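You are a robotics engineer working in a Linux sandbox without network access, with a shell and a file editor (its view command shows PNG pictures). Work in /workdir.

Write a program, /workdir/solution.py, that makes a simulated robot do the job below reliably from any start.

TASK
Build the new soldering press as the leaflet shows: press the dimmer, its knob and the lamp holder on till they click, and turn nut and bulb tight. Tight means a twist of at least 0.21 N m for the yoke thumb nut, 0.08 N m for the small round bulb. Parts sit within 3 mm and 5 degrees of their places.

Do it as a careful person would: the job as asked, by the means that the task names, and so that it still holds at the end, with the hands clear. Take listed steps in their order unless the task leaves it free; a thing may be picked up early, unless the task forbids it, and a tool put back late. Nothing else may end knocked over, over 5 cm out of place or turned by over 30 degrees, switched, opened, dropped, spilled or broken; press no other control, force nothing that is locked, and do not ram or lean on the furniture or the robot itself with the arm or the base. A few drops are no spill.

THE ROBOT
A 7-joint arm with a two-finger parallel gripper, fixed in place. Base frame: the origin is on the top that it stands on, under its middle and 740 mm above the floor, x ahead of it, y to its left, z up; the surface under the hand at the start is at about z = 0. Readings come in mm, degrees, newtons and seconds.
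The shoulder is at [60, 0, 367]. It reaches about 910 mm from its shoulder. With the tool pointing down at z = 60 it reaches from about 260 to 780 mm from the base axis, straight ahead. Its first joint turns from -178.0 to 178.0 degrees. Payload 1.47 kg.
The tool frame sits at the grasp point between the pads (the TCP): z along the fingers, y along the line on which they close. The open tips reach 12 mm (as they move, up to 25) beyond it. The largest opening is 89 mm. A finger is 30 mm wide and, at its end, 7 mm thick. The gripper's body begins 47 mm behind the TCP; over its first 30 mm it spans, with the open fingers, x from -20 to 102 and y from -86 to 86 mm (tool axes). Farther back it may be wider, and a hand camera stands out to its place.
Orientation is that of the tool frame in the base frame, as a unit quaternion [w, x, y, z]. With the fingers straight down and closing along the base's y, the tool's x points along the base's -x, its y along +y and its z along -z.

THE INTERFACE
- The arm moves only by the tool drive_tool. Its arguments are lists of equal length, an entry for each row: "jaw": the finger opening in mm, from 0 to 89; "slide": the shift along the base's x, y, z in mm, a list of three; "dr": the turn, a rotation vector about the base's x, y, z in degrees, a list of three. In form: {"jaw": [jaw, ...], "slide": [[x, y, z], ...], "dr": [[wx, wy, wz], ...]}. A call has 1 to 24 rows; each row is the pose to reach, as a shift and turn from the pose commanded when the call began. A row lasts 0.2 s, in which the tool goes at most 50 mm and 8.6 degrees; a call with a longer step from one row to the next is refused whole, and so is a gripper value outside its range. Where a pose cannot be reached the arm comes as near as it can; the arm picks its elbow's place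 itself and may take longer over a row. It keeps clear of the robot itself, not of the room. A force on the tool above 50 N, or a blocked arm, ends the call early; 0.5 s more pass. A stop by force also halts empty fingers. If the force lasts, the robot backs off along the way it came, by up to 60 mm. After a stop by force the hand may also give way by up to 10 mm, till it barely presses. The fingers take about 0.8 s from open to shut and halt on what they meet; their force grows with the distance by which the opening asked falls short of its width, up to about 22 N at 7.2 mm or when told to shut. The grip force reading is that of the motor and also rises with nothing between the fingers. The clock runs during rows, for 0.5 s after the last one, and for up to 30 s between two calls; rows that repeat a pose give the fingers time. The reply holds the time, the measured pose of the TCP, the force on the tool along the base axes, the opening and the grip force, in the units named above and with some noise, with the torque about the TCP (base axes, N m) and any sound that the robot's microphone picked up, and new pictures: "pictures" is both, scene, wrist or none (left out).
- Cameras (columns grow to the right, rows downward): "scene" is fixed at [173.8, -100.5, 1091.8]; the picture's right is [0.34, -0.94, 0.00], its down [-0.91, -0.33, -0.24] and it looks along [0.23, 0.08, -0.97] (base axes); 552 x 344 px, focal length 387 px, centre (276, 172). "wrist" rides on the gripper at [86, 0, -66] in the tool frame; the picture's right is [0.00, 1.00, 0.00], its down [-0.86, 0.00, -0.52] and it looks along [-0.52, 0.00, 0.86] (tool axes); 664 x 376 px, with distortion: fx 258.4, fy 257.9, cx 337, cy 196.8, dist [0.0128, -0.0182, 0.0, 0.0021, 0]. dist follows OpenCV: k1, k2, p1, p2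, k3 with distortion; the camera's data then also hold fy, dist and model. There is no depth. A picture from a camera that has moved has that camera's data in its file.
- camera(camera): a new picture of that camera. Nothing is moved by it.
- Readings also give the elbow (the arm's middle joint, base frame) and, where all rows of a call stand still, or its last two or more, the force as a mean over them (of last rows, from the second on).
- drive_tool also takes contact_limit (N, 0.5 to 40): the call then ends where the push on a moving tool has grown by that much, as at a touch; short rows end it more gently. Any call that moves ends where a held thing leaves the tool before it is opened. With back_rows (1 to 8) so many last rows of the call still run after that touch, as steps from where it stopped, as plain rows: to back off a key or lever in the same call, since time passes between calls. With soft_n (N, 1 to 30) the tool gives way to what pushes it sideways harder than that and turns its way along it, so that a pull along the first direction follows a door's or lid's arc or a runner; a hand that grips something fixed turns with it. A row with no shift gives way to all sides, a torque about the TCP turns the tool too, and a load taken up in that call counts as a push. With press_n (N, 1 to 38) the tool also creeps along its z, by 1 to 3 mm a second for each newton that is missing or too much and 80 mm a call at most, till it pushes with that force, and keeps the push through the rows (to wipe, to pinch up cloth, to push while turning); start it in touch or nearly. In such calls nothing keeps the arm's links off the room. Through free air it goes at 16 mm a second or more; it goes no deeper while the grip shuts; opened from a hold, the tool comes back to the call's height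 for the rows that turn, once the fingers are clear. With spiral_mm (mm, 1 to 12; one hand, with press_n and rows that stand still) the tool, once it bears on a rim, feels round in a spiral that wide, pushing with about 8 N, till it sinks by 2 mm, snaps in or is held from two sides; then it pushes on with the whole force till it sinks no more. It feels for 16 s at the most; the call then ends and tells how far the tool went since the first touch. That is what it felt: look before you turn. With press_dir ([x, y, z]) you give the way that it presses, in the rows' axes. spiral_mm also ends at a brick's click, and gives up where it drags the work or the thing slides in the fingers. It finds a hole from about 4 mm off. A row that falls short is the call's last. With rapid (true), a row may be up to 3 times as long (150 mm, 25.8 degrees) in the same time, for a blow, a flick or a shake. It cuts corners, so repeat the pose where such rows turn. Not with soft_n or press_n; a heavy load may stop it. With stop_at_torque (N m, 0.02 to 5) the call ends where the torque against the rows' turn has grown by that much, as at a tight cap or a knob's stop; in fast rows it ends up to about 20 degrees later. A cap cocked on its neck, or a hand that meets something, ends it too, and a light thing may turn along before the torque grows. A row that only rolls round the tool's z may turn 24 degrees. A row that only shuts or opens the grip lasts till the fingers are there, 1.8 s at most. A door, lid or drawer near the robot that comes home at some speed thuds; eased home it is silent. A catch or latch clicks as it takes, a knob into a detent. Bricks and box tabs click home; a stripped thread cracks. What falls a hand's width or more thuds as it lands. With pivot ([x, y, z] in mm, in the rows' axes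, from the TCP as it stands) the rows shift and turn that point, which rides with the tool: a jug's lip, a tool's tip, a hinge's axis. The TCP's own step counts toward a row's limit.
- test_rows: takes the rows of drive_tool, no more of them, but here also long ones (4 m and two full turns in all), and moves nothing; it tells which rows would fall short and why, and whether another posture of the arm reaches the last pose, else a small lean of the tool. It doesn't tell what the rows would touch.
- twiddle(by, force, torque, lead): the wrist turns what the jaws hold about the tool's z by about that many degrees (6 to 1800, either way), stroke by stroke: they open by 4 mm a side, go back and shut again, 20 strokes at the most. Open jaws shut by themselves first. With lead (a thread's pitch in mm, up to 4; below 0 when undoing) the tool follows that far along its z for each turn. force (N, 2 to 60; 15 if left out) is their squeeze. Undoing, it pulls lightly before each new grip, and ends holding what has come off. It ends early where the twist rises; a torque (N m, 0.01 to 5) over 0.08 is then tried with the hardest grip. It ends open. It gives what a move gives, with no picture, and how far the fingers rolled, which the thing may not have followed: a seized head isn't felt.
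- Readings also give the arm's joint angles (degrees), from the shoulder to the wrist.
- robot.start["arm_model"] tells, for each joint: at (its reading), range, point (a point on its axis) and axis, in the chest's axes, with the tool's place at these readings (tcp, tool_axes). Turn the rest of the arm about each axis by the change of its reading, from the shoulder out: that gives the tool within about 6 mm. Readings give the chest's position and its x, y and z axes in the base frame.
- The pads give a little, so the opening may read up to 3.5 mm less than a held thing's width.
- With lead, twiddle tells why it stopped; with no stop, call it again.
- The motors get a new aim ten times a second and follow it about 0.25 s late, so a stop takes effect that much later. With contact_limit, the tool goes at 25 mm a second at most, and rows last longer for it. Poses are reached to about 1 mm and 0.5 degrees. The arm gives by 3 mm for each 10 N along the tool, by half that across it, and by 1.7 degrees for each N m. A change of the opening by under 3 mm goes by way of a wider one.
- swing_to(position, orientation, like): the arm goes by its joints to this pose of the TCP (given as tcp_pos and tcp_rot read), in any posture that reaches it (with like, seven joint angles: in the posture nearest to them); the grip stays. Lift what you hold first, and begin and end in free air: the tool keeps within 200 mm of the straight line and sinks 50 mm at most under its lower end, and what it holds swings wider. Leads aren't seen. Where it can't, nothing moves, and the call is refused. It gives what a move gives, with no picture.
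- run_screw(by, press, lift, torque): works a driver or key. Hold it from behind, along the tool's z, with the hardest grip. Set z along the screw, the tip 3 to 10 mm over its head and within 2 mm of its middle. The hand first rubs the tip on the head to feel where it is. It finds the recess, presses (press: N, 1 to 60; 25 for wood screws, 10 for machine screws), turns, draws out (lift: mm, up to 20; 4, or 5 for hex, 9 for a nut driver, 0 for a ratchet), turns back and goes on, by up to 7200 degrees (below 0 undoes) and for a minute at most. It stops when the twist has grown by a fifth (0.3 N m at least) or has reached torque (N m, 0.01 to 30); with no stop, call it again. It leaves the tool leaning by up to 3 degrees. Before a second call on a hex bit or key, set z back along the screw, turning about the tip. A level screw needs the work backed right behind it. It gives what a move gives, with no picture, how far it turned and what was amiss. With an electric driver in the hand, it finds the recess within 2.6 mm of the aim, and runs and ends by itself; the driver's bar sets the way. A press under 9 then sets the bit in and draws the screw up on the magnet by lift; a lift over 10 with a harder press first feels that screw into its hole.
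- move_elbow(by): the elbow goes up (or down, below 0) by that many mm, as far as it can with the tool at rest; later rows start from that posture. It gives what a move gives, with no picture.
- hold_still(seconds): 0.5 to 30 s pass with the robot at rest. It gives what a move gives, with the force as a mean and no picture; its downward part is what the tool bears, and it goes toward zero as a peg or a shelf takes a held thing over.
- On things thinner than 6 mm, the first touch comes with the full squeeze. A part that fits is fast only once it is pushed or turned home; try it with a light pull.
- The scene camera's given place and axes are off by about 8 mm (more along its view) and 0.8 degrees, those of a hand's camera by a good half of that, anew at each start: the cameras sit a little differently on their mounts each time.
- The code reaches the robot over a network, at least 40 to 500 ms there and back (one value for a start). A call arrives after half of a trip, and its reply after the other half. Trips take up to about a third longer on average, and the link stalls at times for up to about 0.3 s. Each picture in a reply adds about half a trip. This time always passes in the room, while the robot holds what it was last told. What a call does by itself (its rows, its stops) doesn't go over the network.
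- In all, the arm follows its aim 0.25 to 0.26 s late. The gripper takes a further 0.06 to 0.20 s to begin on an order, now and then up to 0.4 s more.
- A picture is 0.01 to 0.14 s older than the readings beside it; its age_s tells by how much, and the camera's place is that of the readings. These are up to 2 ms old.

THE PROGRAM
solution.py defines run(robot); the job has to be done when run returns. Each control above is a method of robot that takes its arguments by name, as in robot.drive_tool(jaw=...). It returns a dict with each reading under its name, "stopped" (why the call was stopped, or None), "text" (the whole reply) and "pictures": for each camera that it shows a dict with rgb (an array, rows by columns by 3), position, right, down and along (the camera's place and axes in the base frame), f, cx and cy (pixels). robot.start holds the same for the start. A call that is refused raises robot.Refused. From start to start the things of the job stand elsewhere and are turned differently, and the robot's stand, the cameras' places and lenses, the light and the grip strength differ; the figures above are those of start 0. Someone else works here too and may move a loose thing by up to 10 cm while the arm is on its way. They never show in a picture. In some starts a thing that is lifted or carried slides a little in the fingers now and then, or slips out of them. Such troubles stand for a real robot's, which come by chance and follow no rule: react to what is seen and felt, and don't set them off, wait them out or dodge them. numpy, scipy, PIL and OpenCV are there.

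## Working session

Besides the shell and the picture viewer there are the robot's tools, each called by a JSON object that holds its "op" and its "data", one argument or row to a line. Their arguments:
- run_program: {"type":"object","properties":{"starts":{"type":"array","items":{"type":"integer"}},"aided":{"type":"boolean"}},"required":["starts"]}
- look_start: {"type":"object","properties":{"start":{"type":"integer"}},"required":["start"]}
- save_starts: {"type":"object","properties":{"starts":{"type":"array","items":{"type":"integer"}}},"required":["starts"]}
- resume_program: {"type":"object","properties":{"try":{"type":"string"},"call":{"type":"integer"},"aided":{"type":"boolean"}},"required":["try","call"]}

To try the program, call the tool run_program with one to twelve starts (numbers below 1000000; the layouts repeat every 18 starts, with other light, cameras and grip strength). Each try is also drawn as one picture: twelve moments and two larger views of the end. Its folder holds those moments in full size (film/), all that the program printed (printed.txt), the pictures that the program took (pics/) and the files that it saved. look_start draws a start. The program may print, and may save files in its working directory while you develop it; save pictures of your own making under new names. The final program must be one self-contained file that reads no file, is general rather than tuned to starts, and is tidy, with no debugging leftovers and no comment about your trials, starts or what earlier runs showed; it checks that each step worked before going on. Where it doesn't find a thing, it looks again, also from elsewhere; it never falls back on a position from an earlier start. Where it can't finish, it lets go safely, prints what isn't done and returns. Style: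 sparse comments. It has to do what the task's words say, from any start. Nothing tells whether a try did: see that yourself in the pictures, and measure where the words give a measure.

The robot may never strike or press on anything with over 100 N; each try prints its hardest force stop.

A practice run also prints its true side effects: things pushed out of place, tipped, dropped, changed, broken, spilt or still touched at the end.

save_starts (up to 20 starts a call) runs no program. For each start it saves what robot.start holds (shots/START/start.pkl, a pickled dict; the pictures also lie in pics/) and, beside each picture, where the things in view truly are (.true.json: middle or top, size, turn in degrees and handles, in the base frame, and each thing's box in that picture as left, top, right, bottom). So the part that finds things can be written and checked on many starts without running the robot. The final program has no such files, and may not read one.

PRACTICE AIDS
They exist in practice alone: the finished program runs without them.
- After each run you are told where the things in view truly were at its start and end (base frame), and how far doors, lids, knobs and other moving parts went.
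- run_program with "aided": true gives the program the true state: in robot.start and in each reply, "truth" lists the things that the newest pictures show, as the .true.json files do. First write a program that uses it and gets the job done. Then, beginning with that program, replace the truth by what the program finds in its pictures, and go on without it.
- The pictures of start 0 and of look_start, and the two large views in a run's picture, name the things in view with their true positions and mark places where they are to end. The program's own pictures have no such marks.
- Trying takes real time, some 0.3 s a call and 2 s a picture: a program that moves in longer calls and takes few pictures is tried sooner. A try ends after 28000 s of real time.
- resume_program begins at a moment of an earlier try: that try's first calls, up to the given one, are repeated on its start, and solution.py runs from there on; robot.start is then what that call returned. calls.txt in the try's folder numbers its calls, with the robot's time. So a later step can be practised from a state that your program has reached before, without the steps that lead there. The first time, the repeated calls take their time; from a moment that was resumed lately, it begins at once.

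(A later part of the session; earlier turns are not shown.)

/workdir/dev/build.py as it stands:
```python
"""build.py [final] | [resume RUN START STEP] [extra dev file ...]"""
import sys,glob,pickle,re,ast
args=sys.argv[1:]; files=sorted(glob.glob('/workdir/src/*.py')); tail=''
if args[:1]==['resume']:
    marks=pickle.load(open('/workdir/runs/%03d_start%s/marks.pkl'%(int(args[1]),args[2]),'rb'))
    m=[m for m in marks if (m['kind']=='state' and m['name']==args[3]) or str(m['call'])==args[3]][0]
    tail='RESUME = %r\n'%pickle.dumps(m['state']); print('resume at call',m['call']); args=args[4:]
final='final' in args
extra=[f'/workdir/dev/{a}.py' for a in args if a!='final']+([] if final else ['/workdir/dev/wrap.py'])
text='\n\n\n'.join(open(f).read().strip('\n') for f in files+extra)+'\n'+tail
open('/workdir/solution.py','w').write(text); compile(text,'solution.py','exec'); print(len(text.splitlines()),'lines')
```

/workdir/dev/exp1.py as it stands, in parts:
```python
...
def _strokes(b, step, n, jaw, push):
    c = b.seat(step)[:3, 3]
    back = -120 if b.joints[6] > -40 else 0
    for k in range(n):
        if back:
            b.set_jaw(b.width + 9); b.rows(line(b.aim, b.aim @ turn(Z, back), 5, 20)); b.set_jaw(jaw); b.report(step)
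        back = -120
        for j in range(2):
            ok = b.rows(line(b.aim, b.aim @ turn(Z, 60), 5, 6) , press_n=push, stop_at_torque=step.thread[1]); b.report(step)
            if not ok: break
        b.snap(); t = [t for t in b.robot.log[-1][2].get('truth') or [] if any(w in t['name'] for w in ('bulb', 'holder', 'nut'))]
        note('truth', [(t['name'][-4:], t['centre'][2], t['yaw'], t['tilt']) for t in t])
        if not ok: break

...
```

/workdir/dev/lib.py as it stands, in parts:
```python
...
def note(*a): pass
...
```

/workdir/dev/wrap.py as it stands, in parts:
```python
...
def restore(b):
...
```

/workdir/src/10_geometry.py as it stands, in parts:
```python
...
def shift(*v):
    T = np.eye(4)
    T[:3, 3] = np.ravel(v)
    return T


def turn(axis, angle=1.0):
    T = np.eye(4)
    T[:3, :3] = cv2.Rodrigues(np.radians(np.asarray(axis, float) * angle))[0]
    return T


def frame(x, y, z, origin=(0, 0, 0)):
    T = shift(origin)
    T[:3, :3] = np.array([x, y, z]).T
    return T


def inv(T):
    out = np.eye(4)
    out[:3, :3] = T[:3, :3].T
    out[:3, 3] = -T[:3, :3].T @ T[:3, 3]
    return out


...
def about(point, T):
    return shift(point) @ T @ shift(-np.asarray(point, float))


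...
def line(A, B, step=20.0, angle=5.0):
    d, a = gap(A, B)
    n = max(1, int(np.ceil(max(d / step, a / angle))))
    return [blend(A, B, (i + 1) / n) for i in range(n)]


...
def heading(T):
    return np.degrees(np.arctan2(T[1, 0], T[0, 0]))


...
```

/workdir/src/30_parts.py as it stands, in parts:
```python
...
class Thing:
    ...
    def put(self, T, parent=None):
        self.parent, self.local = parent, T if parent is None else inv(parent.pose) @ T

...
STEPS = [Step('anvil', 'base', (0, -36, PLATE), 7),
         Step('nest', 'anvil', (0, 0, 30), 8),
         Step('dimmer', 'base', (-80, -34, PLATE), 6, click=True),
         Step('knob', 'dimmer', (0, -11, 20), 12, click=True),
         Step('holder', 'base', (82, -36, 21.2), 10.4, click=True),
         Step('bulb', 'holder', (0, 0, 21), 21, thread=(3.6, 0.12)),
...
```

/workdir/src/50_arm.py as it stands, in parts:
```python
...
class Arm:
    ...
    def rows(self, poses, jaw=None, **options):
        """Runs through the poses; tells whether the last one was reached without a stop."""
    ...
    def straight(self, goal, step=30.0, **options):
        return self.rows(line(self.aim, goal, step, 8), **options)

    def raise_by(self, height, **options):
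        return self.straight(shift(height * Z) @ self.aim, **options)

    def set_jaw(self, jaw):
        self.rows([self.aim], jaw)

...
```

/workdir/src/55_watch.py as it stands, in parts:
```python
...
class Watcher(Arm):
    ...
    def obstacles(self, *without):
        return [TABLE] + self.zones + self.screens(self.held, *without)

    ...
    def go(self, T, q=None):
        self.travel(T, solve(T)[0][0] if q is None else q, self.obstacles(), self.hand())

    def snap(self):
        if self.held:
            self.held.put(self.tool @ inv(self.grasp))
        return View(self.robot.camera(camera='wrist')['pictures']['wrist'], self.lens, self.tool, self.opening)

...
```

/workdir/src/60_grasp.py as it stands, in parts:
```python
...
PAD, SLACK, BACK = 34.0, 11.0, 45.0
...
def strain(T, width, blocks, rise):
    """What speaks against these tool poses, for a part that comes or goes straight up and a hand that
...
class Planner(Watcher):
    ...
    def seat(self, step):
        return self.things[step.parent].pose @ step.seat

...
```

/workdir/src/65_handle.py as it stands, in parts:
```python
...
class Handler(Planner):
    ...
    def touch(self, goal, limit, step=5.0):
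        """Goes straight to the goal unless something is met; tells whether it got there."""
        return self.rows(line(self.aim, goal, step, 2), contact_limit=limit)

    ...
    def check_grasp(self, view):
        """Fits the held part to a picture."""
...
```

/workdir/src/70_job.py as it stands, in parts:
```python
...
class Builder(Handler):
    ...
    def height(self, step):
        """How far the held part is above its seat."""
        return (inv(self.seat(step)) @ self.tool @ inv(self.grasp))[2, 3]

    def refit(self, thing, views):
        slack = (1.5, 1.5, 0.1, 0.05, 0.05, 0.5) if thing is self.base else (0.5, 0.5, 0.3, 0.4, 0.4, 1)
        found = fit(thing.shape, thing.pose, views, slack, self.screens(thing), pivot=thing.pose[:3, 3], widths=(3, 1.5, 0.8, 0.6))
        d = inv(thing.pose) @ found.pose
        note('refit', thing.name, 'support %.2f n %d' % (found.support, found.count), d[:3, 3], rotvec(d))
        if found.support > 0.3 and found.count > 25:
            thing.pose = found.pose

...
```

```bash
cd /workdir && cat > dev/exp2.py <<'E'
def _tr(b):
    t = [t for t in b.reading.get('truth') or [] if any(w in t['name'] for w in ('bulb', 'holder', 'nut'))]
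    return [(t['name'][-4:], *t['centre'], t['yaw'], t['tilt']) for t in t if t['centre'][2] > 35]
def _rep(b, st, tag):
    note(tag, (inv(b.seat(st)) @ b.tool @ inv(b.grasp))[:3, 3], 'F', b.force, 'M', np.array(b.reading['ft_torque']) * 100, b.opening, b.reading.get('heard') or '', (b.reading['stopped'] or '')[17:45], *_tr(b))
def run(robot):
    b = Builder(robot); restore(b); S = {s.part: s for s in STEPS}; st = S['bulb']
    v = b.snap(); b.check_grasp(v); b.refit(b.things[st.parent], [v])
    spin = inv(b.seat(st)) @ b.tool @ inv(b.grasp); spin = turn(Z, heading(spin))
    at = lambda h, a=0: b.seat(st) @ shift(0, 0, h) @ turn(Z, -a) @ spin @ b.grasp
    b.straight(at(24)); b.touch(at(12), 3, 2); _rep(b, st, 'down')
    for h in np.arange(11, 5, -0.7):
        b.rows([at(h)] * 2); _rep(b, st, 'step')
    for f in (6, 8, 10, 12):
        b.rows([b.aim] * 6, press_n=f); _rep(b, st, 'press %d' % f)
    a = 0
    for k in range(9):
        for j in range(2):
            ok = b.rows(line(b.aim, b.aim @ turn(Z, 60), 5, 6), press_n=10, stop_at_torque=0.13); _rep(b, st, 'turn')
            if not ok: break
        if not ok: break
        b.set_jaw(b.width + 9); _rep(b, st, 'open')
        h = 7.2 - 1.2 * (k + 1)
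        b.rows(line(b.aim, at(h), 5, 20)); b.set_jaw(0); _rep(b, st, 'shut')
    b.set_jaw(b.width + 9); _rep(b, st, 'open'); b.raise_by(40); b.snap()
E
python dev/build.py resume 11 7 210 exp2
```

```text
resume at call 210
1774 lines
```

{"op": "resume_program", "data": {
  "try": "011_start7",
  "call": 210,
  "aided": true
}}

```text
start 7: the program ran to its end; ended at 476 s after 64 calls; force stops 0; side effects: none; picture: runs/012_start7/film.png
truly, at the start (base frame, mm): pegged anvil middle [599.0, 78.0, 19.0], turned 145.0 degrees; plug nest middle [293.0, 167.0, 6.0], turned -110.0 degrees; guide rod middle [713.0, 379.0, 103.0], turned -141.0 degrees; nylon spacer middle [635.0, 477.0, 43.0], turned -141.0 degrees; return spring middle [672.0, 430.0, 50.0], turned -141.0 degrees; guide rod middle [669.0, 344.0, 103.0], turned -141.0 degrees; nylon spacer middle [591.0, 442.0, 43.0], turned -141.0 degrees; return spring middle [629.0, 395.0, 50.0], turned -141.0 degrees; pine carriage middle [666.0, 156.0, 17.0], turned -139.0 degrees; top yoke middle [372.0, 338.0, 6.0], turned 23.0 degrees; heat guard middle [209.0, 188.0, 16.0], turned 102.0 degrees; press iron middle [738.0, 303.0, 138.0], turned -141.0 degrees; yoke thumb nut middle [341.0, 75.0, 8.0], turned -148.0 degrees; dimmer unit middle [453.0, 11.0, 16.0], turned -100.0 degrees; heat knob middle [544.0, -18.0, 9.0], turned -79.0 degrees; plug-in lamp holder middle [526.0, 49.0, 21.0], turned 131.0 degrees
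truly, at the end (base frame, mm): pegged anvil middle [599.0, 78.0, 19.0], turned 145.0 degrees; plug nest middle [293.0, 167.0, 6.0], turned -110.0 degrees; guide rod middle [713.0, 379.0, 103.0], turned -141.0 degrees; nylon spacer middle [635.0, 477.0, 43.0], turned -141.0 degrees; return spring middle [672.0, 430.0, 50.0], turned -141.0 degrees; guide rod middle [669.0, 344.0, 103.0], turned -141.0 degrees; nylon spacer middle [591.0, 442.0, 43.0], turned -141.0 degrees; return spring middle [629.0, 395.0, 50.0], turned -141.0 degrees; pine carriage middle [666.0, 156.0, 17.0], turned -139.0 degrees; top yoke middle [372.0, 338.0, 6.0], turned 23.0 degrees; heat guard middle [209.0, 188.0, 16.0], turned 102.0 degrees; press iron middle [738.0, 303.0, 138.0], turned -141.0 degrees; yoke thumb nut middle [341.0, 75.0, 8.0], turned -148.0 degrees; dimmer unit middle [545.0, 282.0, 37.0], turned -135.0 degrees; heat knob middle [538.0, 290.0, 50.0], turned 81.0 degrees; plug-in lamp holder middle [429.0, 169.0, 44.0], turned 62.0 degrees
wall 192 cpu 0 calls 65
61/472s shut [-0.8 2.0 -5.5] F [0.4 0.0 1.8] M [2.0 -1.0 0.0] 44.5   (lder 429.0 169.0 44.0 63.0 2)
62/474s open [-0.5 2.6 -6.0] F [0.2 0.3 0.7] M [-1.0 2.0 1.0] 53.7   (lder 429.0 169.0 44.0 62.0 0)
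```

```bash
cd /workdir && cut -c1-200 runs/012_start7/notes.txt
```

```text
1/0s in hand bulb support 0.36 n 95 [-0.3 0.1 0.2] [-0.0 -0.2 -0.0] [0.2 0.1 0.2 0.1 0.2 0.3]
1/0s refit holder support 0.61 n 117 [0.4 -0.2 0.2] [-0.0 -0.1 0.0]
3/343s down [-0.3 0.3 16.2] F [-0.6 -0.1 0.0] M [-6.0 3.0 -2.0] 44.5   the force on the tool chang (lder 429.0 169.0 43.0 67.0 0)
4/344s step [-0.3 -0.1 10.8] F [-0.6 0.2 0.0] M [-2.0 2.0 -1.0] 44.5   (lder 429.0 169.0 43.0 67.0 0)
5/345s step [-0.3 0.1 9.7] F [-0.6 0.9 0.7] M [-1.0 4.0 2.0] 44.5   (lder 429.0 169.0 43.0 67.0 0)
6/346s step [-0.3 0.1 9.8] F [0.3 0.3 -0.6] M [4.0 1.0 1.0] 44.5   (lder 429.0 169.0 43.0 67.0 0)
7/347s step [-0.3 0.1 7.9] F [-0.3 0.5 -0.8] M [1.0 2.0 2.0] 44.5 pop  (lder 430.0 169.0 43.0 67.0 0)
8/349s step [0.9 0.3 8.0] F [0.2 0.4 0.4] M [2.0 1.0 3.0] 44.5   (lder 429.0 169.0 43.0 67.0 0)
9/350s step [0.9 0.3 8.0] F [-0.4 -0.5 0.2] M [5.0 -1.0 -2.0] 44.5   (lder 429.0 169.0 43.0 67.0 0)
10/351s step [-0.0 -0.0 8.0] F [-0.6 -0.9 1.0] M [1.0 4.0 0.0] 44.5   (lder 430.0 169.0 43.0 67.0 0)
11/352s step [-0.5 -0.1 8.0] F [-1.7 -0.8 5.2] M [-13.0 19.0 0.0] 44.5   (lder 430.0 169.0 43.0 67.0 0)
12/353s step [-0.6 -0.1 8.0] F [-0.8 -1.2 4.8] M [-12.0 16.0 -1.0] 44.5   (lder 430.0 169.0 43.0 67.0 0)
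13/355s press 6 [-0.6 -0.1 8.0] F [-2.1 -1.1 5.8] M [-16.0 20.0 -2.0] 44.5   (lder 430.0 169.0 43.0 67.0 0)
14/357s press 8 [-0.7 -0.1 7.9] F [-2.6 -1.0 7.7] M [-21.0 17.0 1.0] 44.5   (lder 430.0 169.0 43.0 67.0 0)
15/359s press 10 [-0.7 -0.1 7.9] F [-2.4 -1.5 9.8] M [-26.0 22.0 -1.0] 44.5   (lder 430.0 169.0 43.0 67.0 0)
16/361s press 12 [-0.6 -0.2 7.9] F [-2.8 -1.6 11.5] M [-32.0 19.0 1.0] 44.5   (lder 430.0 169.0 43.0 67.0 0)
17/364s turn [0.3 -0.0 7.2] F [-2.8 -1.3 7.5] M [0.0 34.0 0.0] 44.5   (lder 430.0 169.0 43.0 67.0 0)
18/367s turn [-0.1 -1.4 6.9] F [-2.6 -0.3 7.9] M [12.0 14.0 4.0] 44.5   (lder 430.0 170.0 43.0 67.0 1)
19/369s open [-0.2 -1.1 7.0] F [-0.1 0.1 -0.2] M [-1.0 -1.0 -1.0] 53.8   (lder 430.0 169.0 43.0 67.0 0)
21/373s shut [0.1 1.0 3.1] F [0.0 0.1 0.1] M [1.0 0.0 -2.0] 44.8   (lder 429.0 169.0 43.0 67.0 1)
22/376s turn [0.5 -0.3 2.4] F [-1.7 0.5 8.5] M [-2.0 17.0 0.0] 44.8   (lder 430.0 169.0 43.0 65.0 0)
23/379s turn [0.3 -1.2 1.8] F [-2.0 0.6 8.1] M [13.0 10.0 -3.0] 44.8   (lder 430.0 169.0 43.0 65.0 0)
24/381s open [0.5 -0.8 1.7] F [0.1 -0.0 0.2] M [3.0 1.0 4.0] 54.1   (lder 430.0 169.0 43.0 65.0 0)
26/385s shut [-0.5 1.5 1.9] F [-0.0 -0.0 0.1] M [-2.0 4.0 0.0] 44.2   (lder 429.0 168.0 43.0 66.0 1)
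27/388s turn [0.5 1.2 1.0] F [-3.0 0.7 9.8] M [-5.0 41.0 0.0] 44.2   (lder 430.0 169.0 43.0 64.0 0)
28/391s turn [1.0 -0.4 0.3] F [-4.0 1.1 9.4] M [23.0 24.0 1.0] 44.2   (lder 430.0 169.0 43.0 64.0 0)
29/392s open [1.1 -0.4 0.3] F [-0.2 0.1 0.5] M [0.0 -5.0 3.0] 53.5   (lder 430.0 169.0 43.0 64.0 0)
31/396s shut [-0.9 1.3 1.0] F [0.1 -0.1 0.3] M [-2.0 2.0 0.0] 44.4   (lder 429.0 168.0 43.0 64.0 1)
32/399s turn [-0.2 1.0 -0.2] F [-3.4 -0.4 10.0] M [0.0 39.0 3.0] 44.4   (lder 430.0 169.0 43.0 62.0 0)
33/402s turn [0.4 -0.2 -0.4] F [-3.6 2.2 8.7] M [13.0 9.0 3.0] 44.4   (lder 430.0 169.0 43.0 62.0 1)
34/404s open [0.6 -0.0 -0.4] F [-0.2 -0.0 0.0] M [0.0 -2.0 -2.0] 53.8   (lder 430.0 169.0 43.0 62.0 0)
36/408s shut [-1.7 1.0 -0.7] F [-0.1 0.2 0.1] M [-2.0 -1.0 1.0] 44.4   (lder 429.0 169.0 43.0 62.0 0)
37/411s turn [-0.4 0.9 -1.3] F [-3.9 -0.4 8.4] M [0.0 22.0 1.0] 44.4   (lder 430.0 169.0 43.0 60.0 0)
38/414s turn [-0.6 -1.8 -1.1] F [-4.6 0.6 9.4] M [12.0 21.0 -2.0] 44.4   (lder 430.0 169.0 44.0 60.0 3)
39/416s open [-0.6 -1.7 -0.5] F [-0.0 -0.5 0.4] M [-1.0 -2.0 2.0] 53.9   (lder 429.0 169.0 44.0 60.0 0)
41/420s shut [-0.6 0.9 -1.4] F [-0.1 -0.0 0.2] M [-2.0 0.0 -2.0] 44.1   (lder 429.0 169.0 45.0 59.0 1)
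42/423s turn [0.4 1.1 -3.5] F [-3.4 0.9 9.3] M [-6.0 39.0 0.0] 44.1   (lder 430.0 169.0 43.0 57.0 0)
43/426s turn [1.4 -0.7 -4.0] F [-3.3 1.6 9.0] M [23.0 19.0 10.0] 44.1   (lder 430.0 169.0 43.0 53.0 0)
44/428s open [1.5 -0.3 -3.9] F [0.0 -0.2 0.1] M [0.0 -2.0 3.0] 53.6   (lder 430.0 169.0 43.0 53.0 0)
46/432s shut [-1.2 1.5 -3.9] F [0.1 0.2 0.0] M [4.0 1.0 1.0] 44.5   (lder 429.0 169.0 43.0 54.0 1)
47/436s turn [-0.1 1.3 -4.5] F [-3.3 0.1 10.9] M [-1.0 38.0 4.0] 44.5   (lder 430.0 169.0 43.0 -1.0 0)
48/439s turn [1.3 -0.5 -4.4] F [-5.2 1.8 9.3] M [18.0 14.0 11.0] 44.5   (lder 430.0 170.0 43.0 -61.0 1)
49/441s open [1.2 -0.3 -4.4] F [-0.2 -0.1 0.1] M [-2.0 -3.0 -1.0] 54.0   (lder 430.0 169.0 43.0 -61.0 0)
51/445s shut [-0.4 1.9 -4.2] F [0.6 -0.0 1.6] M [-3.0 -7.0 -3.0] 44.6   (lder 429.0 169.0 44.0 -60.0 2)
52/449s turn [1.0 1.7 -5.0] F [-1.5 0.9 8.7] M [-2.0 24.0 4.0] 44.6   (lder 430.0 169.0 43.0 -120.0 1)
53/452s turn [2.4 0.2 -5.3] F [-2.9 1.9 9.8] M [30.0 22.0 4.0] 44.6   (lder 430.0 169.0 43.0 -180.0 0)
54/454s open [2.0 0.2 -5.3] F [-0.1 0.2 0.3] M [-2.0 -2.0 1.0] 53.6   (lder 429.0 169.0 43.0 -179.0 0)
56/458s shut [-0.9 1.1 -4.4] F [0.1 0.1 0.1] M [-3.0 -1.0 1.0] 44.5   (lder 429.0 169.0 43.0 -179.0 1)
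57/462s turn [0.0 0.7 -4.7] F [-1.8 0.1 8.0] M [3.0 27.0 6.0] 44.5   (lder 430.0 169.0 43.0 122.0 0)
58/466s turn [0.3 -0.7 -4.7] F [-4.3 0.1 12.2] M [9.0 13.0 7.0] 44.5   (lder 430.0 170.0 43.0 63.0 1)
59/468s open [0.2 -0.4 -4.7] F [0.1 -0.1 0.1] M [1.0 -5.0 0.0] 53.4   (lder 430.0 169.0 43.0 62.0 0)
61/472s shut [-0.8 2.0 -5.5] F [0.4 0.0 1.8] M [2.0 -1.0 0.0] 44.5   (lder 429.0 169.0 44.0 63.0 2)
62/474s open [-0.5 2.6 -6.0] F [0.2 0.3 0.7] M [-1.0 2.0 1.0] 53.7   (lder 429.0 169.0 44.0 62.0 0)
```

```bash
cd /workdir && python - <<'E'
s=open('dev/exp2.py').read()
s=s[:s.index("    for h in np.arange(11")]+'''    for h in (10.5, 9, 7.5, 7, 9, 10, 11, 12, 13, 11, 9, 8, 7):
        b.rows([at(h)] * 2); _rep(b, st, 'step %.1f' % h)
    for f in (6, 10, 15):
        b.rows([b.aim] * 6, press_n=f); _rep(b, st, 'press %d' % f)
    for j in range(2):
        ok = b.rows(line(b.aim, b.aim @ turn(Z, 60), 5, 6), press_n=8, stop_at_torque=0.13); _rep(b, st, 'turn')
    for h in (7, 8, 9, 10, 11, 12, 10, 8, 7, 6):
        b.rows([at(h, 120)] * 2); _rep(b, st, 'step %.1f' % h)
    for f in (6, 10, 15, 20):
        b.rows([b.aim] * 6, press_n=f); _rep(b, st, 'press %d' % f)
    b.set_jaw(b.width + 9); _rep(b, st, 'open'); b.raise_by(40); b.snap()
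'''
open('dev/exp2.py','w').write(s)
E
python dev/build.py resume 11 7 210 exp2
```

```text
resume at call 210
1771 lines
```

{"op": "resume_program", "data": {
  "try": "011_start7",
  "call": 210,
  "aided": true
}}

```text
start 7: the program ran to its end; ended at 395 s after 38 calls; force stops 0; side effects: none; picture: runs/013_start7/film.png
truly, at the start (base frame, mm): pegged anvil middle [599.0, 78.0, 19.0], turned 145.0 degrees; plug nest middle [293.0, 167.0, 6.0], turned -110.0 degrees; guide rod middle [713.0, 379.0, 103.0], turned -141.0 degrees; nylon spacer middle [635.0, 477.0, 43.0], turned -141.0 degrees; return spring middle [672.0, 430.0, 50.0], turned -141.0 degrees; guide rod middle [669.0, 344.0, 103.0], turned -141.0 degrees; nylon spacer middle [591.0, 442.0, 43.0], turned -141.0 degrees; return spring middle [629.0, 395.0, 50.0], turned -141.0 degrees; pine carriage middle [666.0, 156.0, 17.0], turned -139.0 degrees; top yoke middle [372.0, 338.0, 6.0], turned 23.0 degrees; heat guard middle [209.0, 188.0, 16.0], turned 102.0 degrees; press iron middle [738.0, 303.0, 138.0], turned -141.0 degrees; yoke thumb nut middle [341.0, 75.0, 8.0], turned -148.0 degrees; dimmer unit middle [453.0, 11.0, 16.0], turned -100.0 degrees; heat knob middle [544.0, -18.0, 9.0], turned -79.0 degrees; plug-in lamp holder middle [526.0, 49.0, 21.0], turned 131.0 degrees
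truly, at the end (base frame, mm): pegged anvil middle [599.0, 78.0, 19.0], turned 145.0 degrees; plug nest middle [293.0, 167.0, 6.0], turned -110.0 degrees; guide rod middle [713.0, 379.0, 103.0], turned -141.0 degrees; nylon spacer middle [635.0, 477.0, 43.0], turned -141.0 degrees; return spring middle [672.0, 430.0, 50.0], turned -141.0 degrees; guide rod middle [669.0, 344.0, 103.0], turned -141.0 degrees; nylon spacer middle [591.0, 442.0, 43.0], turned -141.0 degrees; return spring middle [629.0, 395.0, 50.0], turned -141.0 degrees; pine carriage middle [666.0, 156.0, 17.0], turned -139.0 degrees; top yoke middle [372.0, 338.0, 6.0], turned 23.0 degrees; heat guard middle [209.0, 188.0, 16.0], turned 102.0 degrees; press iron middle [738.0, 303.0, 138.0], turned -141.0 degrees; yoke thumb nut middle [341.0, 75.0, 8.0], turned -148.0 degrees; dimmer unit middle [545.0, 282.0, 37.0], turned -135.0 degrees; heat knob middle [537.0, 290.0, 50.0], turned 81.0 degrees; plug-in lamp holder middle [430.0, 169.0, 44.0], turned 63.0 degrees
wall 82 cpu 0 calls 39
ss 20 [-2.7 -2.2 7.0] F [-5.3 0.9 18.5] M [19.0 13.0 -4.0] 44.5   (lder 430.0 169.0 44.0 67.0 2)
36/393s open [-2.7 -2.2 8.1] F [-0.0 0.1 0.3] M [-3.0 -3.0 -1.0] 54.1   (lder 430.0 169.0 44.0 63.0 0)
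```

```bash
cd /workdir && cut -c1-200 runs/013_start7/notes.txt
```

```text
1/0s in hand bulb support 0.35 n 95 [-0.2 0.2 0.1] [-0.0 -0.1 0.0] [0.2 0.1 0.2 0.1 0.2 0.3]
1/0s refit holder support 0.65 n 117 [0.4 -0.2 0.1] [-0.0 -0.1 0.0]
3/343s down [-0.7 0.2 17.2] F [-1.0 0.1 0.4] M [2.0 2.0 -2.0] 44.5   the force on the tool chang (lder 429.0 169.0 43.0 67.0 0)
4/344s step 10.5 [-0.4 -0.2 9.3] F [-0.6 -0.2 -0.7] M [0.0 2.0 1.0] 44.5   (lder 429.0 169.0 43.0 67.0 0)
5/345s step 9.0 [-0.1 0.2 8.3] F [-1.0 0.2 -0.5] M [1.0 0.0 2.0] 44.5 pop  (lder 430.0 169.0 43.0 67.0 0)
6/346s step 7.5 [-0.2 -0.3 8.0] F [0.1 0.2 1.3] M [-5.0 4.0 1.0] 44.5   (lder 430.0 169.0 43.0 67.0 0)
7/347s step 7.0 [-0.2 -0.3 8.0] F [-1.9 -0.1 5.0] M [-11.0 10.0 1.0] 44.5   (lder 430.0 169.0 43.0 67.0 0)
8/349s step 9.0 [0.4 0.8 8.1] F [0.2 0.5 1.1] M [2.0 0.0 3.0] 44.5   (lder 429.0 168.0 43.0 67.0 0)
9/350s step 10.0 [0.2 0.7 9.8] F [0.1 1.0 -0.1] M [4.0 -3.0 -4.0] 44.5   (lder 429.0 169.0 45.0 67.0 1)
10/351s step 11.0 [-0.1 -0.3 11.4] F [-1.0 -0.3 -0.4] M [-5.0 8.0 1.0] 44.5   (lder 430.0 169.0 46.0 67.0 0)
11/352s step 12.0 [-0.0 -0.1 12.1] F [-1.2 -0.1 -0.3] M [-3.0 9.0 -1.0] 44.5   (lder 430.0 169.0 47.0 67.0 0)
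12/353s step 13.0 [0.5 -0.4 12.8] F [-0.9 -1.5 -1.2] M [-11.0 8.0 -1.0] 44.5   (lder 429.0 170.0 48.0 67.0 0)
13/355s step 11.0 [-0.1 -0.5 10.4] F [-0.9 -1.2 -0.3] M [-7.0 10.0 4.0] 44.5   (lder 430.0 169.0 45.0 67.0 0)
14/356s step 9.0 [0.2 -0.2 9.3] F [-1.4 -1.2 -0.1] M [-5.0 6.0 -3.0] 44.5   (lder 430.0 169.0 44.0 67.0 0)
15/357s step 8.0 [0.1 -0.3 9.1] F [-1.0 -0.3 2.7] M [-8.0 5.0 2.0] 44.5   (lder 430.0 169.0 44.0 67.0 0)
16/358s step 7.0 [-0.1 -0.4 8.8] F [-0.4 -2.6 4.7] M [-18.0 11.0 0.0] 44.5   (lder 430.0 169.0 44.0 67.0 0)
17/360s press 6 [-0.1 -0.5 7.8] F [-1.1 -0.7 5.1] M [-15.0 13.0 -2.0] 44.5   (lder 430.0 170.0 43.0 67.0 0)
18/362s press 10 [-0.2 -0.6 7.7] F [-2.5 -1.2 9.5] M [-23.0 17.0 -1.0] 44.5   (lder 430.0 170.0 43.0 67.0 0)
19/364s press 15 [-0.2 -0.7 7.7] F [-3.1 -2.3 14.4] M [-30.0 24.0 2.0] 44.5   (lder 430.0 170.0 43.0 67.0 0)
20/367s turn [0.4 -0.6 7.5] F [-1.7 -1.2 5.6] M [0.0 22.0 6.0] 44.5   (lder 430.0 170.0 43.0 67.0 0)
21/370s turn [0.1 -1.4 6.8] F [-2.5 0.5 7.2] M [6.0 14.0 5.0] 44.5   (lder 430.0 170.0 43.0 67.0 0)
22/371s step 7.0 [0.6 -0.5 6.9] F [0.7 1.2 0.0] M [8.0 -6.0 0.0] 44.5   (lder 429.0 169.0 43.0 66.0 1)
23/373s step 8.0 [1.0 -0.2 8.1] F [1.4 1.7 0.5] M [14.0 -10.0 0.0] 44.5   (lder 429.0 169.0 44.0 66.0 0)
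24/374s step 9.0 [1.1 0.1 8.8] F [0.5 0.5 0.2] M [8.0 -1.0 2.0] 44.5   (lder 429.0 169.0 45.0 66.0 0)
25/375s step 10.0 [1.1 -0.1 9.6] F [-0.1 1.9 0.2] M [13.0 0.0 -2.0] 44.5   (lder 429.0 169.0 46.0 66.0 0)
26/376s step 11.0 [0.8 0.0 10.5] F [-0.7 2.4 -1.2] M [24.0 1.0 -2.0] 44.5   (lder 429.0 169.0 47.0 66.0 0)
27/377s step 12.0 [0.7 0.0 10.9] F [-0.6 3.3 -1.1] M [21.0 9.0 -2.0] 44.5   (lder 429.0 168.0 47.0 67.0 0)
28/378s step 10.0 [0.8 0.2 10.2] F [-0.9 2.1 0.0] M [21.0 6.0 -2.0] 44.5   (lder 429.0 169.0 46.0 66.0 0)
29/380s step 8.0 [0.9 0.3 8.2] F [-0.7 2.3 -0.3] M [17.0 14.0 -1.0] 44.5   (lder 429.0 169.0 44.0 67.0 0)
30/381s step 7.0 [0.7 0.2 8.0] F [-2.3 2.6 2.7] M [19.0 19.0 0.0] 44.5   (lder 430.0 169.0 44.0 67.0 0)
31/382s step 6.0 [-0.2 -0.3 7.8] F [-1.9 2.7 4.6] M [18.0 20.0 -1.0] 44.5   (lder 430.0 169.0 44.0 67.0 0)
32/384s press 6 [-0.4 -0.7 7.4] F [-2.3 2.1 5.0] M [17.0 16.0 1.0] 44.5   (lder 430.0 169.0 44.0 67.0 1)
33/386s press 10 [-0.9 -0.6 6.9] F [-4.0 1.9 9.0] M [20.0 18.0 -4.0] 44.5   (lder 430.0 169.0 43.0 67.0 1)
34/388s press 15 [-1.5 -1.5 7.0] F [-5.1 1.2 14.4] M [17.0 15.0 -4.0] 44.5   (lder 430.0 169.0 43.0 67.0 1)
35/390s press 20 [-2.7 -2.2 7.0] F [-5.3 0.9 18.5] M [19.0 13.0 -4.0] 44.5   (lder 430.0 169.0 44.0 67.0 2)
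36/393s open [-2.7 -2.2 8.1] F [-0.0 0.1 0.3] M [-3.0 -3.0 -1.0] 54.1   (lder 430.0 169.0 44.0 63.0 0)
```

```bash
cd /workdir && python - <<'E'
s=open('dev/exp2.py').read()
s=s[:s.index("    b.straight(at(24))")]+'''    b.straight(at(24)); b.rows(line(b.aim, at(13), 3)); _rep(b, st, 'down')
    b.rows([at(12)] * 2); _rep(b, st, 'down')
    b.set_jaw(b.width + 6); _rep(b, st, 'open')
    b.straight(at(8)); b.snap(); _rep(b, st, 'look')
    for d in (1, 2, 3):
        b.set_jaw(b.width + 5); b.set_jaw(b.width - d); _rep(b, st, 'shut %d' % d)
    a = 0
    for j in range(4):
        a += 30; b.rows(line(b.aim, at(7.5 - a / 100, a), 5, 6)); _rep(b, st, 'turn')
    b.set_jaw(b.width + 6); _rep(b, st, 'open')
    b.rows(line(b.aim, at(6), 5, 20)); b.snap(); _rep(b, st, 'look')
    P = b.aim
    for y in np.arange(2, 8, 0.5):
        b.rows([P @ shift(0, y, 0)] * 3); _rep(b, st, 'side %.1f' % y)
        if b.reading.get('heard'): break
    b.straight(P); b.raise_by(40); b.snap()
'''
s=s.replace("b.reading.get('truth')","b.robot.log[-1][2].get('truth')")
open('dev/exp2.py','w').write(s)
E
python dev/build.py resume 11 7 210 exp2
```

```text
resume at call 210
1775 lines
```

{"op": "resume_program", "data": {
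  "try": "011_start7",
  "call": 210,
  "aided": true
}}

```text
start 7: the program ran to its end; ended at 385 s after 35 calls; force stops 0; side effects: none; picture: runs/014_start7/film.png
truly, at the start (base frame, mm): pegged anvil middle [599.0, 78.0, 19.0], turned 145.0 degrees; plug nest middle [293.0, 167.0, 6.0], turned -110.0 degrees; guide rod middle [713.0, 379.0, 103.0], turned -141.0 degrees; nylon spacer middle [635.0, 477.0, 43.0], turned -141.0 degrees; return spring middle [672.0, 430.0, 50.0], turned -141.0 degrees; guide rod middle [669.0, 344.0, 103.0], turned -141.0 degrees; nylon spacer middle [591.0, 442.0, 43.0], turned -141.0 degrees; return spring middle [629.0, 395.0, 50.0], turned -141.0 degrees; pine carriage middle [666.0, 156.0, 17.0], turned -139.0 degrees; top yoke middle [372.0, 338.0, 6.0], turned 23.0 degrees; heat guard middle [209.0, 188.0, 16.0], turned 102.0 degrees; press iron middle [738.0, 303.0, 138.0], turned -141.0 degrees; yoke thumb nut middle [341.0, 75.0, 8.0], turned -148.0 degrees; dimmer unit middle [453.0, 11.0, 16.0], turned -100.0 degrees; heat knob middle [544.0, -18.0, 9.0], turned -79.0 degrees; plug-in lamp holder middle [526.0, 49.0, 21.0], turned 131.0 degrees
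truly, at the end (base frame, mm): pegged anvil middle [599.0, 78.0, 19.0], turned 145.0 degrees; plug nest middle [293.0, 167.0, 6.0], turned -110.0 degrees; guide rod middle [713.0, 379.0, 103.0], turned -141.0 degrees; nylon spacer middle [635.0, 477.0, 43.0], turned -141.0 degrees; return spring middle [672.0, 430.0, 50.0], turned -141.0 degrees; guide rod middle [669.0, 344.0, 103.0], turned -141.0 degrees; nylon spacer middle [591.0, 442.0, 43.0], turned -141.0 degrees; return spring middle [629.0, 395.0, 50.0], turned -141.0 degrees; pine carriage middle [666.0, 156.0, 17.0], turned -139.0 degrees; top yoke middle [372.0, 338.0, 6.0], turned 23.0 degrees; heat guard middle [209.0, 188.0, 16.0], turned 102.0 degrees; press iron middle [738.0, 303.0, 138.0], turned -141.0 degrees; yoke thumb nut middle [341.0, 75.0, 8.0], turned -148.0 degrees; dimmer unit middle [545.0, 282.0, 37.0], turned -135.0 degrees; heat knob middle [538.0, 290.0, 50.0], turned 81.0 degrees; plug-in lamp holder middle [429.0, 169.0, 44.0], turned 17.0 degrees
wall 58 cpu 0 calls 36
ide 7.0 [-1.7 -7.5 6.3] F [0.1 -0.0 0.3] M [3.0 1.0 2.0] 50.3   (lder 430.0 170.0 45.0 17.0 3)
32/382s side 7.5 [-1.6 -7.4 6.3] F [0.3 -0.0 -0.4] M [1.0 1.0 1.0] 50.3   (lder 430.0 170.0 45.0 17.0 3)
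```

```bash
cd /workdir && cut -c1-200 runs/014_start7/notes.txt
```

```text
1/0s in hand bulb support 0.35 n 95 [-0.2 0.2 0.1] [-0.0 -0.1 0.0] [0.2 0.1 0.2 0.1 0.2 0.3]
1/0s refit holder support 0.65 n 117 [0.4 -0.2 0.1] [-0.0 -0.1 0.0]
3/342s down [-0.3 0.4 13.6] F [-1.5 -0.1 -0.7] M [-3.0 10.0 0.0] 44.5   (lder 429.0 169.0 43.0 67.0 0)
4/343s down [-0.2 0.4 12.3] F [-0.5 0.1 0.1] M [0.0 5.0 -3.0] 44.5   (lder 429.0 169.0 43.0 67.0 0)
5/345s open [-0.3 0.4 12.3] F [-0.4 0.1 -0.0] M [1.0 0.0 2.0] 50.7   (lder 429.0 169.0 43.0 67.0 0)
7/346s look [-0.6 0.2 7.8] F [0.4 -1.3 0.2] M [0.0 1.0 3.0] 50.7   (lder 429.0 169.0 43.0 67.0 0)
9/349s shut 1 [-0.9 -0.1 8.1] F [0.6 0.8 0.3] M [5.0 -1.0 -2.0] 44.2   (lder 429.0 169.0 43.0 67.0 0)
11/351s shut 2 [-1.0 -0.3 8.2] F [0.1 0.1 0.1] M [-1.0 0.0 0.0] 44.5   (lder 429.0 169.0 43.0 67.0 0)
13/354s shut 3 [-1.0 -0.3 8.3] F [-0.1 -0.1 -0.1] M [0.0 2.0 4.0] 44.3   (lder 429.0 169.0 43.0 67.0 0)
14/356s turn [0.4 -0.4 7.9] F [-0.1 -0.5 0.3] M [2.0 1.0 2.0] 44.3 pop  (lder 429.0 170.0 43.0 63.0 1)
15/358s turn [0.5 -0.7 7.9] F [-0.4 0.3 -0.2] M [2.0 0.0 -3.0] 44.3   (lder 429.0 170.0 43.0 34.0 1)
16/359s turn [0.9 0.1 7.7] F [0.3 0.5 -0.4] M [1.0 0.0 1.0] 44.3   (lder 430.0 170.0 43.0 18.0 0)
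17/361s turn [0.2 -1.1 7.7] F [-0.2 -0.1 3.4] M [3.0 1.0 -1.0] 44.3   (lder 430.0 170.0 43.0 17.0 1)
18/363s open [-0.0 -1.1 6.6] F [-0.2 -0.1 0.7] M [-3.0 -1.0 -1.0] 50.3   (lder 430.0 170.0 43.0 17.0 0)
20/365s look [0.2 0.7 5.8] F [-0.9 0.2 -0.6] M [0.0 -4.0 2.0] 50.3   (lder 430.0 170.0 43.0 17.0 0)
21/367s side 2.0 [-0.5 -1.7 5.9] F [-0.2 0.2 0.2] M [-1.0 -1.0 0.0] 50.3   (lder 430.0 170.0 43.0 17.0 0)
22/368s side 2.5 [-0.5 -1.7 6.0] F [0.1 0.3 -0.0] M [0.0 3.0 2.0] 50.3   (lder 430.0 170.0 43.0 17.0 0)
23/370s side 3.0 [-0.1 -2.6 5.8] F [0.1 -0.1 -0.1] M [-2.0 0.0 1.0] 50.3   (lder 430.0 170.0 43.0 17.0 0)
24/371s side 3.5 [-0.1 -2.6 5.8] F [0.1 0.0 0.2] M [0.0 0.0 3.0] 50.3   (lder 430.0 170.0 43.0 17.0 0)
25/372s side 4.0 [-1.1 -3.8 5.7] F [-0.4 0.1 0.0] M [-1.0 -1.0 0.0] 50.3   (lder 430.0 170.0 43.0 17.0 0)
26/374s side 4.5 [-1.3 -4.2 5.7] F [0.0 -0.3 0.1] M [1.0 2.0 0.0] 50.3   (lder 430.0 170.0 43.0 17.0 0)
27/375s side 5.0 [-1.5 -4.4 5.3] F [0.2 0.1 0.1] M [3.0 2.0 -2.0] 50.3   (lder 430.0 170.0 43.0 17.0 1)
28/377s side 5.5 [-1.3 -5.4 6.3] F [0.2 -0.0 -0.4] M [2.0 -2.0 -2.0] 50.3   (lder 430.0 170.0 43.0 17.0 1)
29/378s side 6.0 [-1.3 -5.4 6.2] F [-0.0 -0.3 -0.4] M [-1.0 -3.0 1.0] 50.3   (lder 430.0 170.0 43.0 17.0 1)
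30/379s side 6.5 [-2.1 -6.6 5.5] F [-0.1 -0.2 -0.4] M [3.0 -1.0 -3.0] 50.3   (lder 430.0 170.0 45.0 17.0 3)
31/381s side 7.0 [-1.7 -7.5 6.3] F [0.1 -0.0 0.3] M [3.0 1.0 2.0] 50.3   (lder 430.0 170.0 45.0 17.0 3)
32/382s side 7.5 [-1.6 -7.4 6.3] F [0.3 -0.0 -0.4] M [1.0 1.0 1.0] 50.3   (lder 430.0 170.0 45.0 17.0 3)
```

```bash
cd /workdir && python - <<'E'
s=open('dev/exp2.py').read()
s=s[:s.index("    b.straight(at(24))")]+'''    b.straight(at(24)); b.rows(line(b.aim, at(13), 3)); _rep(b, st, 'down')
    b.rows([at(12)] * 2); _rep(b, st, 'down')
    b.set_jaw(b.width + 6); _rep(b, st, 'open')
    b.straight(at(8)); b.set_jaw(0); _rep(b, st, 'shut')
    for f in (3, 6, 10):
        b.rows([b.aim] * 6, press_n=f); _rep(b, st, 'press %d' % f)
    for j in range(4):
        b.rows(line(b.aim, b.aim @ turn(Z, 20), 5, 4), press_n=10); _rep(b, st, 'turn')
    b.set_jaw(b.width + 6); _rep(b, st, 'open')
    b.straight(at(55)); b.set_jaw(0); b.touch(at(30), 3, 2); _rep(b, st, 'top')
    for f in (6, 10, 15):
        b.rows([b.aim] * 6, press_n=f); _rep(b, st, 'press %d' % f)
    b.raise_by(30); b.held = None; b.set_jaw(47)
    b.parts['bulb'].put(b.seat(st) @ shift(7 * Z)); h = b.parts['holder']
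    G = frame(Y, X, -Z, (0, 0, 30))
    Ts = np.array([h.pose @ turn(Z, a) @ about((0, 0, 30), turn(X, t)) @ G @ shift(-14 * Z) for a in range(0, 360, 15) for t in (60, 70, 80)])
    c = strain(Ts, 36, b.obstacles(h, b.parts['bulb']), 5); T = Ts[c.argmin()]; note(c.min())
    b.go(T @ shift(-BACK * Z)); b.touch(T, 5); b.set_jaw(0); _rep(b, st, 'holder')
    for f in (6, 10):
        b.rows([b.aim] * 6, press_n=f, press_dir=[0, 0, -1]); _rep(b, st, 'press %d' % f)
    for k in range(5):
        b.raise_by(1.5); _rep(b, st, 'up')
    for f in (3, 6, 10, 15):
        b.rows([b.aim] * 8, press_n=f, press_dir=[0, 0, -1]); _rep(b, st, 'press %d' % f)
    b.set_jaw(47); _rep(b, st, 'open'); b.straight(b.aim @ shift(-50 * Z)); b.snap()
'''
open('dev/exp2.py','w').write(s)
E
python dev/build.py resume 11 7 210 exp2
```

```text
resume at call 210
1784 lines
```

{"op": "resume_program", "data": {
  "try": "011_start7",
  "call": 210,
  "aided": true
}}

```text
start 7: the program ran to its end; ended at 417 s after 43 calls; force stops 0; side effects: none; picture: runs/015_start7/film.png
truly, at the start (base frame, mm): pegged anvil middle [599.0, 78.0, 19.0], turned 145.0 degrees; plug nest middle [293.0, 167.0, 6.0], turned -110.0 degrees; guide rod middle [713.0, 379.0, 103.0], turned -141.0 degrees; nylon spacer middle [635.0, 477.0, 43.0], turned -141.0 degrees; return spring middle [672.0, 430.0, 50.0], turned -141.0 degrees; guide rod middle [669.0, 344.0, 103.0], turned -141.0 degrees; nylon spacer middle [591.0, 442.0, 43.0], turned -141.0 degrees; return spring middle [629.0, 395.0, 50.0], turned -141.0 degrees; pine carriage middle [666.0, 156.0, 17.0], turned -139.0 degrees; top yoke middle [372.0, 338.0, 6.0], turned 23.0 degrees; heat guard middle [209.0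, 188.0, 16.0], turned 102.0 degrees; press iron middle [738.0, 303.0, 138.0], turned -141.0 degrees; yoke thumb nut middle [341.0, 75.0, 8.0], turned -148.0 degrees; dimmer unit middle [453.0, 11.0, 16.0], turned -100.0 degrees; heat knob middle [544.0, -18.0, 9.0], turned -79.0 degrees; plug-in lamp holder middle [526.0, 49.0, 21.0], turned 131.0 degrees
truly, at the end (base frame, mm): pegged anvil middle [599.0, 78.0, 19.0], turned 145.0 degrees; plug nest middle [293.0, 167.0, 6.0], turned -110.0 degrees; guide rod middle [713.0, 379.0, 103.0], turned -141.0 degrees; nylon spacer middle [635.0, 477.0, 43.0], turned -141.0 degrees; return spring middle [672.0, 430.0, 50.0], turned -141.0 degrees; guide rod middle [669.0, 344.0, 103.0], turned -141.0 degrees; nylon spacer middle [591.0, 442.0, 43.0], turned -141.0 degrees; return spring middle [629.0, 395.0, 50.0], turned -141.0 degrees; pine carriage middle [666.0, 156.0, 17.0], turned -139.0 degrees; top yoke middle [372.0, 338.0, 6.0], turned 23.0 degrees; heat guard middle [209.0, 188.0, 16.0], turned 102.0 degrees; press iron middle [738.0, 303.0, 138.0], turned -141.0 degrees; yoke thumb nut middle [341.0, 75.0, 8.0], turned -148.0 degrees; dimmer unit middle [546.0, 282.0, 37.0], turned -135.0 degrees; heat knob middle [538.0, 290.0, 50.0], turned 81.0 degrees; plug-in lamp holder middle [429.0, 170.0, 43.0], turned 65.0 degrees
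wall 107 cpu 1 calls 44
 [1.3 -43.0 -15.5] F [-6.2 -8.0 14.9] M [6.0 22.0 -8.0] 35.5   (lder 429.0 170.0 43.0 65.0 0)
41/415s open [1.4 -43.2 -15.3] F [-0.3 -0.2 -0.5] M [-2.0 -1.0 0.0] 46.7   (lder 429.0 170.0 43.0 65.0 0)
```

```bash
cd /workdir && cut -c1-200 runs/015_start7/notes.txt
```

```text
1/0s in hand bulb support 0.35 n 95 [-0.2 0.2 0.1] [-0.0 -0.1 0.0] [0.2 0.1 0.2 0.1 0.2 0.3]
1/0s refit holder support 0.65 n 117 [0.4 -0.2 0.1] [-0.0 -0.1 0.0]
3/342s down [-0.3 0.4 13.6] F [-1.5 -0.1 -0.7] M [-3.0 10.0 0.0] 44.5   (lder 429.0 169.0 43.0 67.0 0)
4/343s down [-0.2 0.4 12.3] F [-0.5 0.1 0.1] M [0.0 5.0 -3.0] 44.5   (lder 429.0 169.0 43.0 67.0 0)
5/345s open [-0.3 0.4 12.3] F [-0.4 0.1 -0.0] M [1.0 0.0 2.0] 50.7   (lder 429.0 169.0 43.0 67.0 0)
7/348s shut [-1.0 -0.3 8.3] F [0.2 0.1 0.1] M [1.0 0.0 1.0] 44.5   (lder 429.0 169.0 43.0 67.0 0)
8/350s press 3 [-0.9 -0.3 8.3] F [-1.0 -0.5 3.4] M [-2.0 4.0 1.0] 44.5   (lder 429.0 169.0 43.0 67.0 0)
9/352s press 6 [-0.9 -0.3 8.3] F [-1.8 -0.9 5.5] M [-3.0 12.0 0.0] 44.5   (lder 429.0 169.0 43.0 67.0 0)
10/354s press 10 [-1.0 -0.4 8.2] F [-3.5 -1.6 9.9] M [-5.0 13.0 3.0] 44.5   (lder 429.0 169.0 43.0 67.0 0)
11/356s turn [-1.2 -0.4 7.8] F [-3.7 -1.5 10.5] M [-6.0 16.0 4.0] 44.5 pop  (lder 430.0 170.0 43.0 66.0 0)
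12/358s turn [-0.9 -0.0 7.6] F [-3.6 -1.1 10.0] M [-7.0 15.0 3.0] 44.5   (lder 430.0 170.0 43.0 66.0 1)
13/360s turn [-0.5 0.2 7.5] F [-3.7 -0.9 9.8] M [-5.0 16.0 4.0] 44.5   (lder 430.0 170.0 43.0 66.0 1)
14/362s turn [-0.1 0.1 7.5] F [-4.5 -0.6 10.8] M [3.0 20.0 -1.0] 44.5   (lder 430.0 170.0 43.0 65.0 1)
15/364s open [-0.1 0.3 7.6] F [-0.0 -0.1 0.1] M [1.0 -3.0 -2.0] 51.0   (lder 430.0 169.0 43.0 65.0 0)
18/371s top [-0.7 -0.8 40.7] F [-0.2 -0.2 0.0] M [-3.0 2.0 -2.0] 0.0   the force on the tool chang (lder 430.0 169.0 43.0 65.0 0)
19/373s press 6 [-0.5 -0.9 40.5] F [-0.6 -0.6 5.5] M [-2.0 -1.0 -2.0] 0.0   (lder 430.0 169.0 43.0 65.0 0)
20/375s press 10 [-1.0 -1.5 40.8] F [-1.6 -0.7 9.7] M [-4.0 7.0 2.0] 0.0   (lder 430.0 169.0 43.0 65.0 0)
21/377s press 15 [-2.0 -2.3 40.7] F [-2.1 -1.2 14.4] M [-1.0 9.0 0.0] 0.0   (lder 430.0 169.0 43.0 65.0 1)
23/380s 3.8
29/394s holder [0.7 -42.6 -15.7] F [-1.6 -0.4 0.3] M [-2.0 6.0 1.0] 35.5   (lder 430.0 169.0 43.0 65.0 0)
30/396s press 6 [0.8 -42.4 -15.4] F [-3.4 -1.8 5.9] M [0.0 -5.0 -1.0] 35.5 snap  (lder 429.0 169.0 43.0 65.0 0)
31/398s press 10 [0.9 -42.5 -15.4] F [-4.2 -2.8 10.1] M [1.0 8.0 -4.0] 35.5   (lder 429.0 169.0 43.0 65.0 0)
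32/400s up [0.8 -42.5 -15.5] F [-3.2 -1.0 3.0] M [1.0 -6.0 3.0] 35.5   (lder 429.0 169.0 43.0 65.0 0)
33/400s up [0.8 -42.5 -15.5] F [-2.7 -0.2 0.2] M [4.0 -5.0 8.0] 35.5   (lder 429.0 169.0 43.0 65.0 0)
34/402s up [0.8 -42.5 -15.4] F [-3.0 -0.1 -3.2] M [4.0 -13.0 6.0] 35.5   (lder 429.0 169.0 43.0 65.0 0)
35/402s up [0.9 -42.4 -15.5] F [-1.4 0.2 -10.4] M [2.0 -9.0 12.0] 35.5   (lder 429.0 169.0 43.0 65.0 0)
36/404s up [0.9 -42.6 -14.7] F [0.3 -1.2 -12.2] M [-6.0 6.0 4.0] 35.5   (lder 429.0 170.0 44.0 65.0 0)
37/406s press 3 [1.2 -42.9 -15.7] F [-4.8 -4.9 3.2] M [-12.0 10.0 -9.0] 35.5   (lder 429.0 170.0 43.0 65.0 0)
38/408s press 6 [1.3 -43.0 -15.6] F [-4.9 -5.7 5.3] M [-9.0 14.0 -10.0] 35.5   (lder 429.0 170.0 43.0 65.0 0)
39/411s press 10 [1.3 -43.0 -15.6] F [-6.0 -6.6 10.1] M [-8.0 22.0 -14.0] 35.5   (lder 429.0 170.0 43.0 65.0 0)
40/413s press 15 [1.3 -43.0 -15.5] F [-6.2 -8.0 14.9] M [6.0 22.0 -8.0] 35.5   (lder 429.0 170.0 43.0 65.0 0)
41/415s open [1.4 -43.2 -15.3] F [-0.3 -0.2 -0.5] M [-2.0 -1.0 0.0] 46.7   (lder 429.0 170.0 43.0 65.0 0)
```

```bash
cd /workdir && python - <<'E'
s=open('dev/exp2.py').read()
s=s[:s.index("    b.straight(at(24))")]+'''    b.straight(at(24)); b.rows(line(b.aim, at(13), 3)); b.touch(at(5), 3, 1); _rep(b, st, 'down')
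    b.set_jaw(b.width + 6); _rep(b, st, 'open')
    b.straight(at(55)); b.held = None; b.set_jaw(47)
    b.parts['bulb'].put(b.seat(st) @ shift(7 * Z)); h = b.parts['holder']
    G = frame(Y, X, -Z, (0, 0, 30))
    Ts = np.array([h.pose @ turn(Z, a) @ about((0, 0, 30), turn(X, t)) @ G @ shift(-14 * Z) for a in range(0, 360, 15) for t in (45, 50, 60, 70, 80)])
    c = strain(Ts, 36, b.obstacles(h), 5); T = Ts[c.argmin()]; note(c.min(), T[2, 2])
    b.go(T @ shift(-BACK * Z)); b.touch(T, 5); b.set_jaw(0); _rep(b, st, 'holder')
    b.rows([b.aim] * 6, press_n=7, press_dir=[0, 0, -1]); _rep(b, st, 'press')
    b.set_jaw(47); _rep(b, st, 'open'); b.straight(b.aim @ shift(-50 * Z)); b.set_jaw(54)
    b.go(at(55)); b.straight(at(8)); h = 8
    for k in range(9):
        b.set_jaw(0); _rep(b, st, 'shut')
        n = 1 if k < 5 else 8
        for j in range(n):
            ok = b.rows(line(b.aim, b.aim @ turn(Z, 120 / n), 5, 6), press_n=3, stop_at_torque=0.25); _rep(b, st, 'turn')
            if n > 1:
                m = []
                for _ in range(4): b.rows([b.aim]); m.append(b.reading['ft_torque'][2])
                note('M', np.array(m) * 100)
            if not ok: break
        h = b.height(st)
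        b.set_jaw(b.width + 9); _rep(b, st, 'open')
        if not ok: break
        b.rows(line(b.aim, at(8 - 1.2 * (k + 1)), 5, 20))
    b.raise_by(40); b.snap(); _rep(b, st, 'end')
'''
open('dev/exp2.py','w').write(s)
E
python dev/build.py resume 11 7 210 exp2
```

```text
resume at call 210
1785 lines
```

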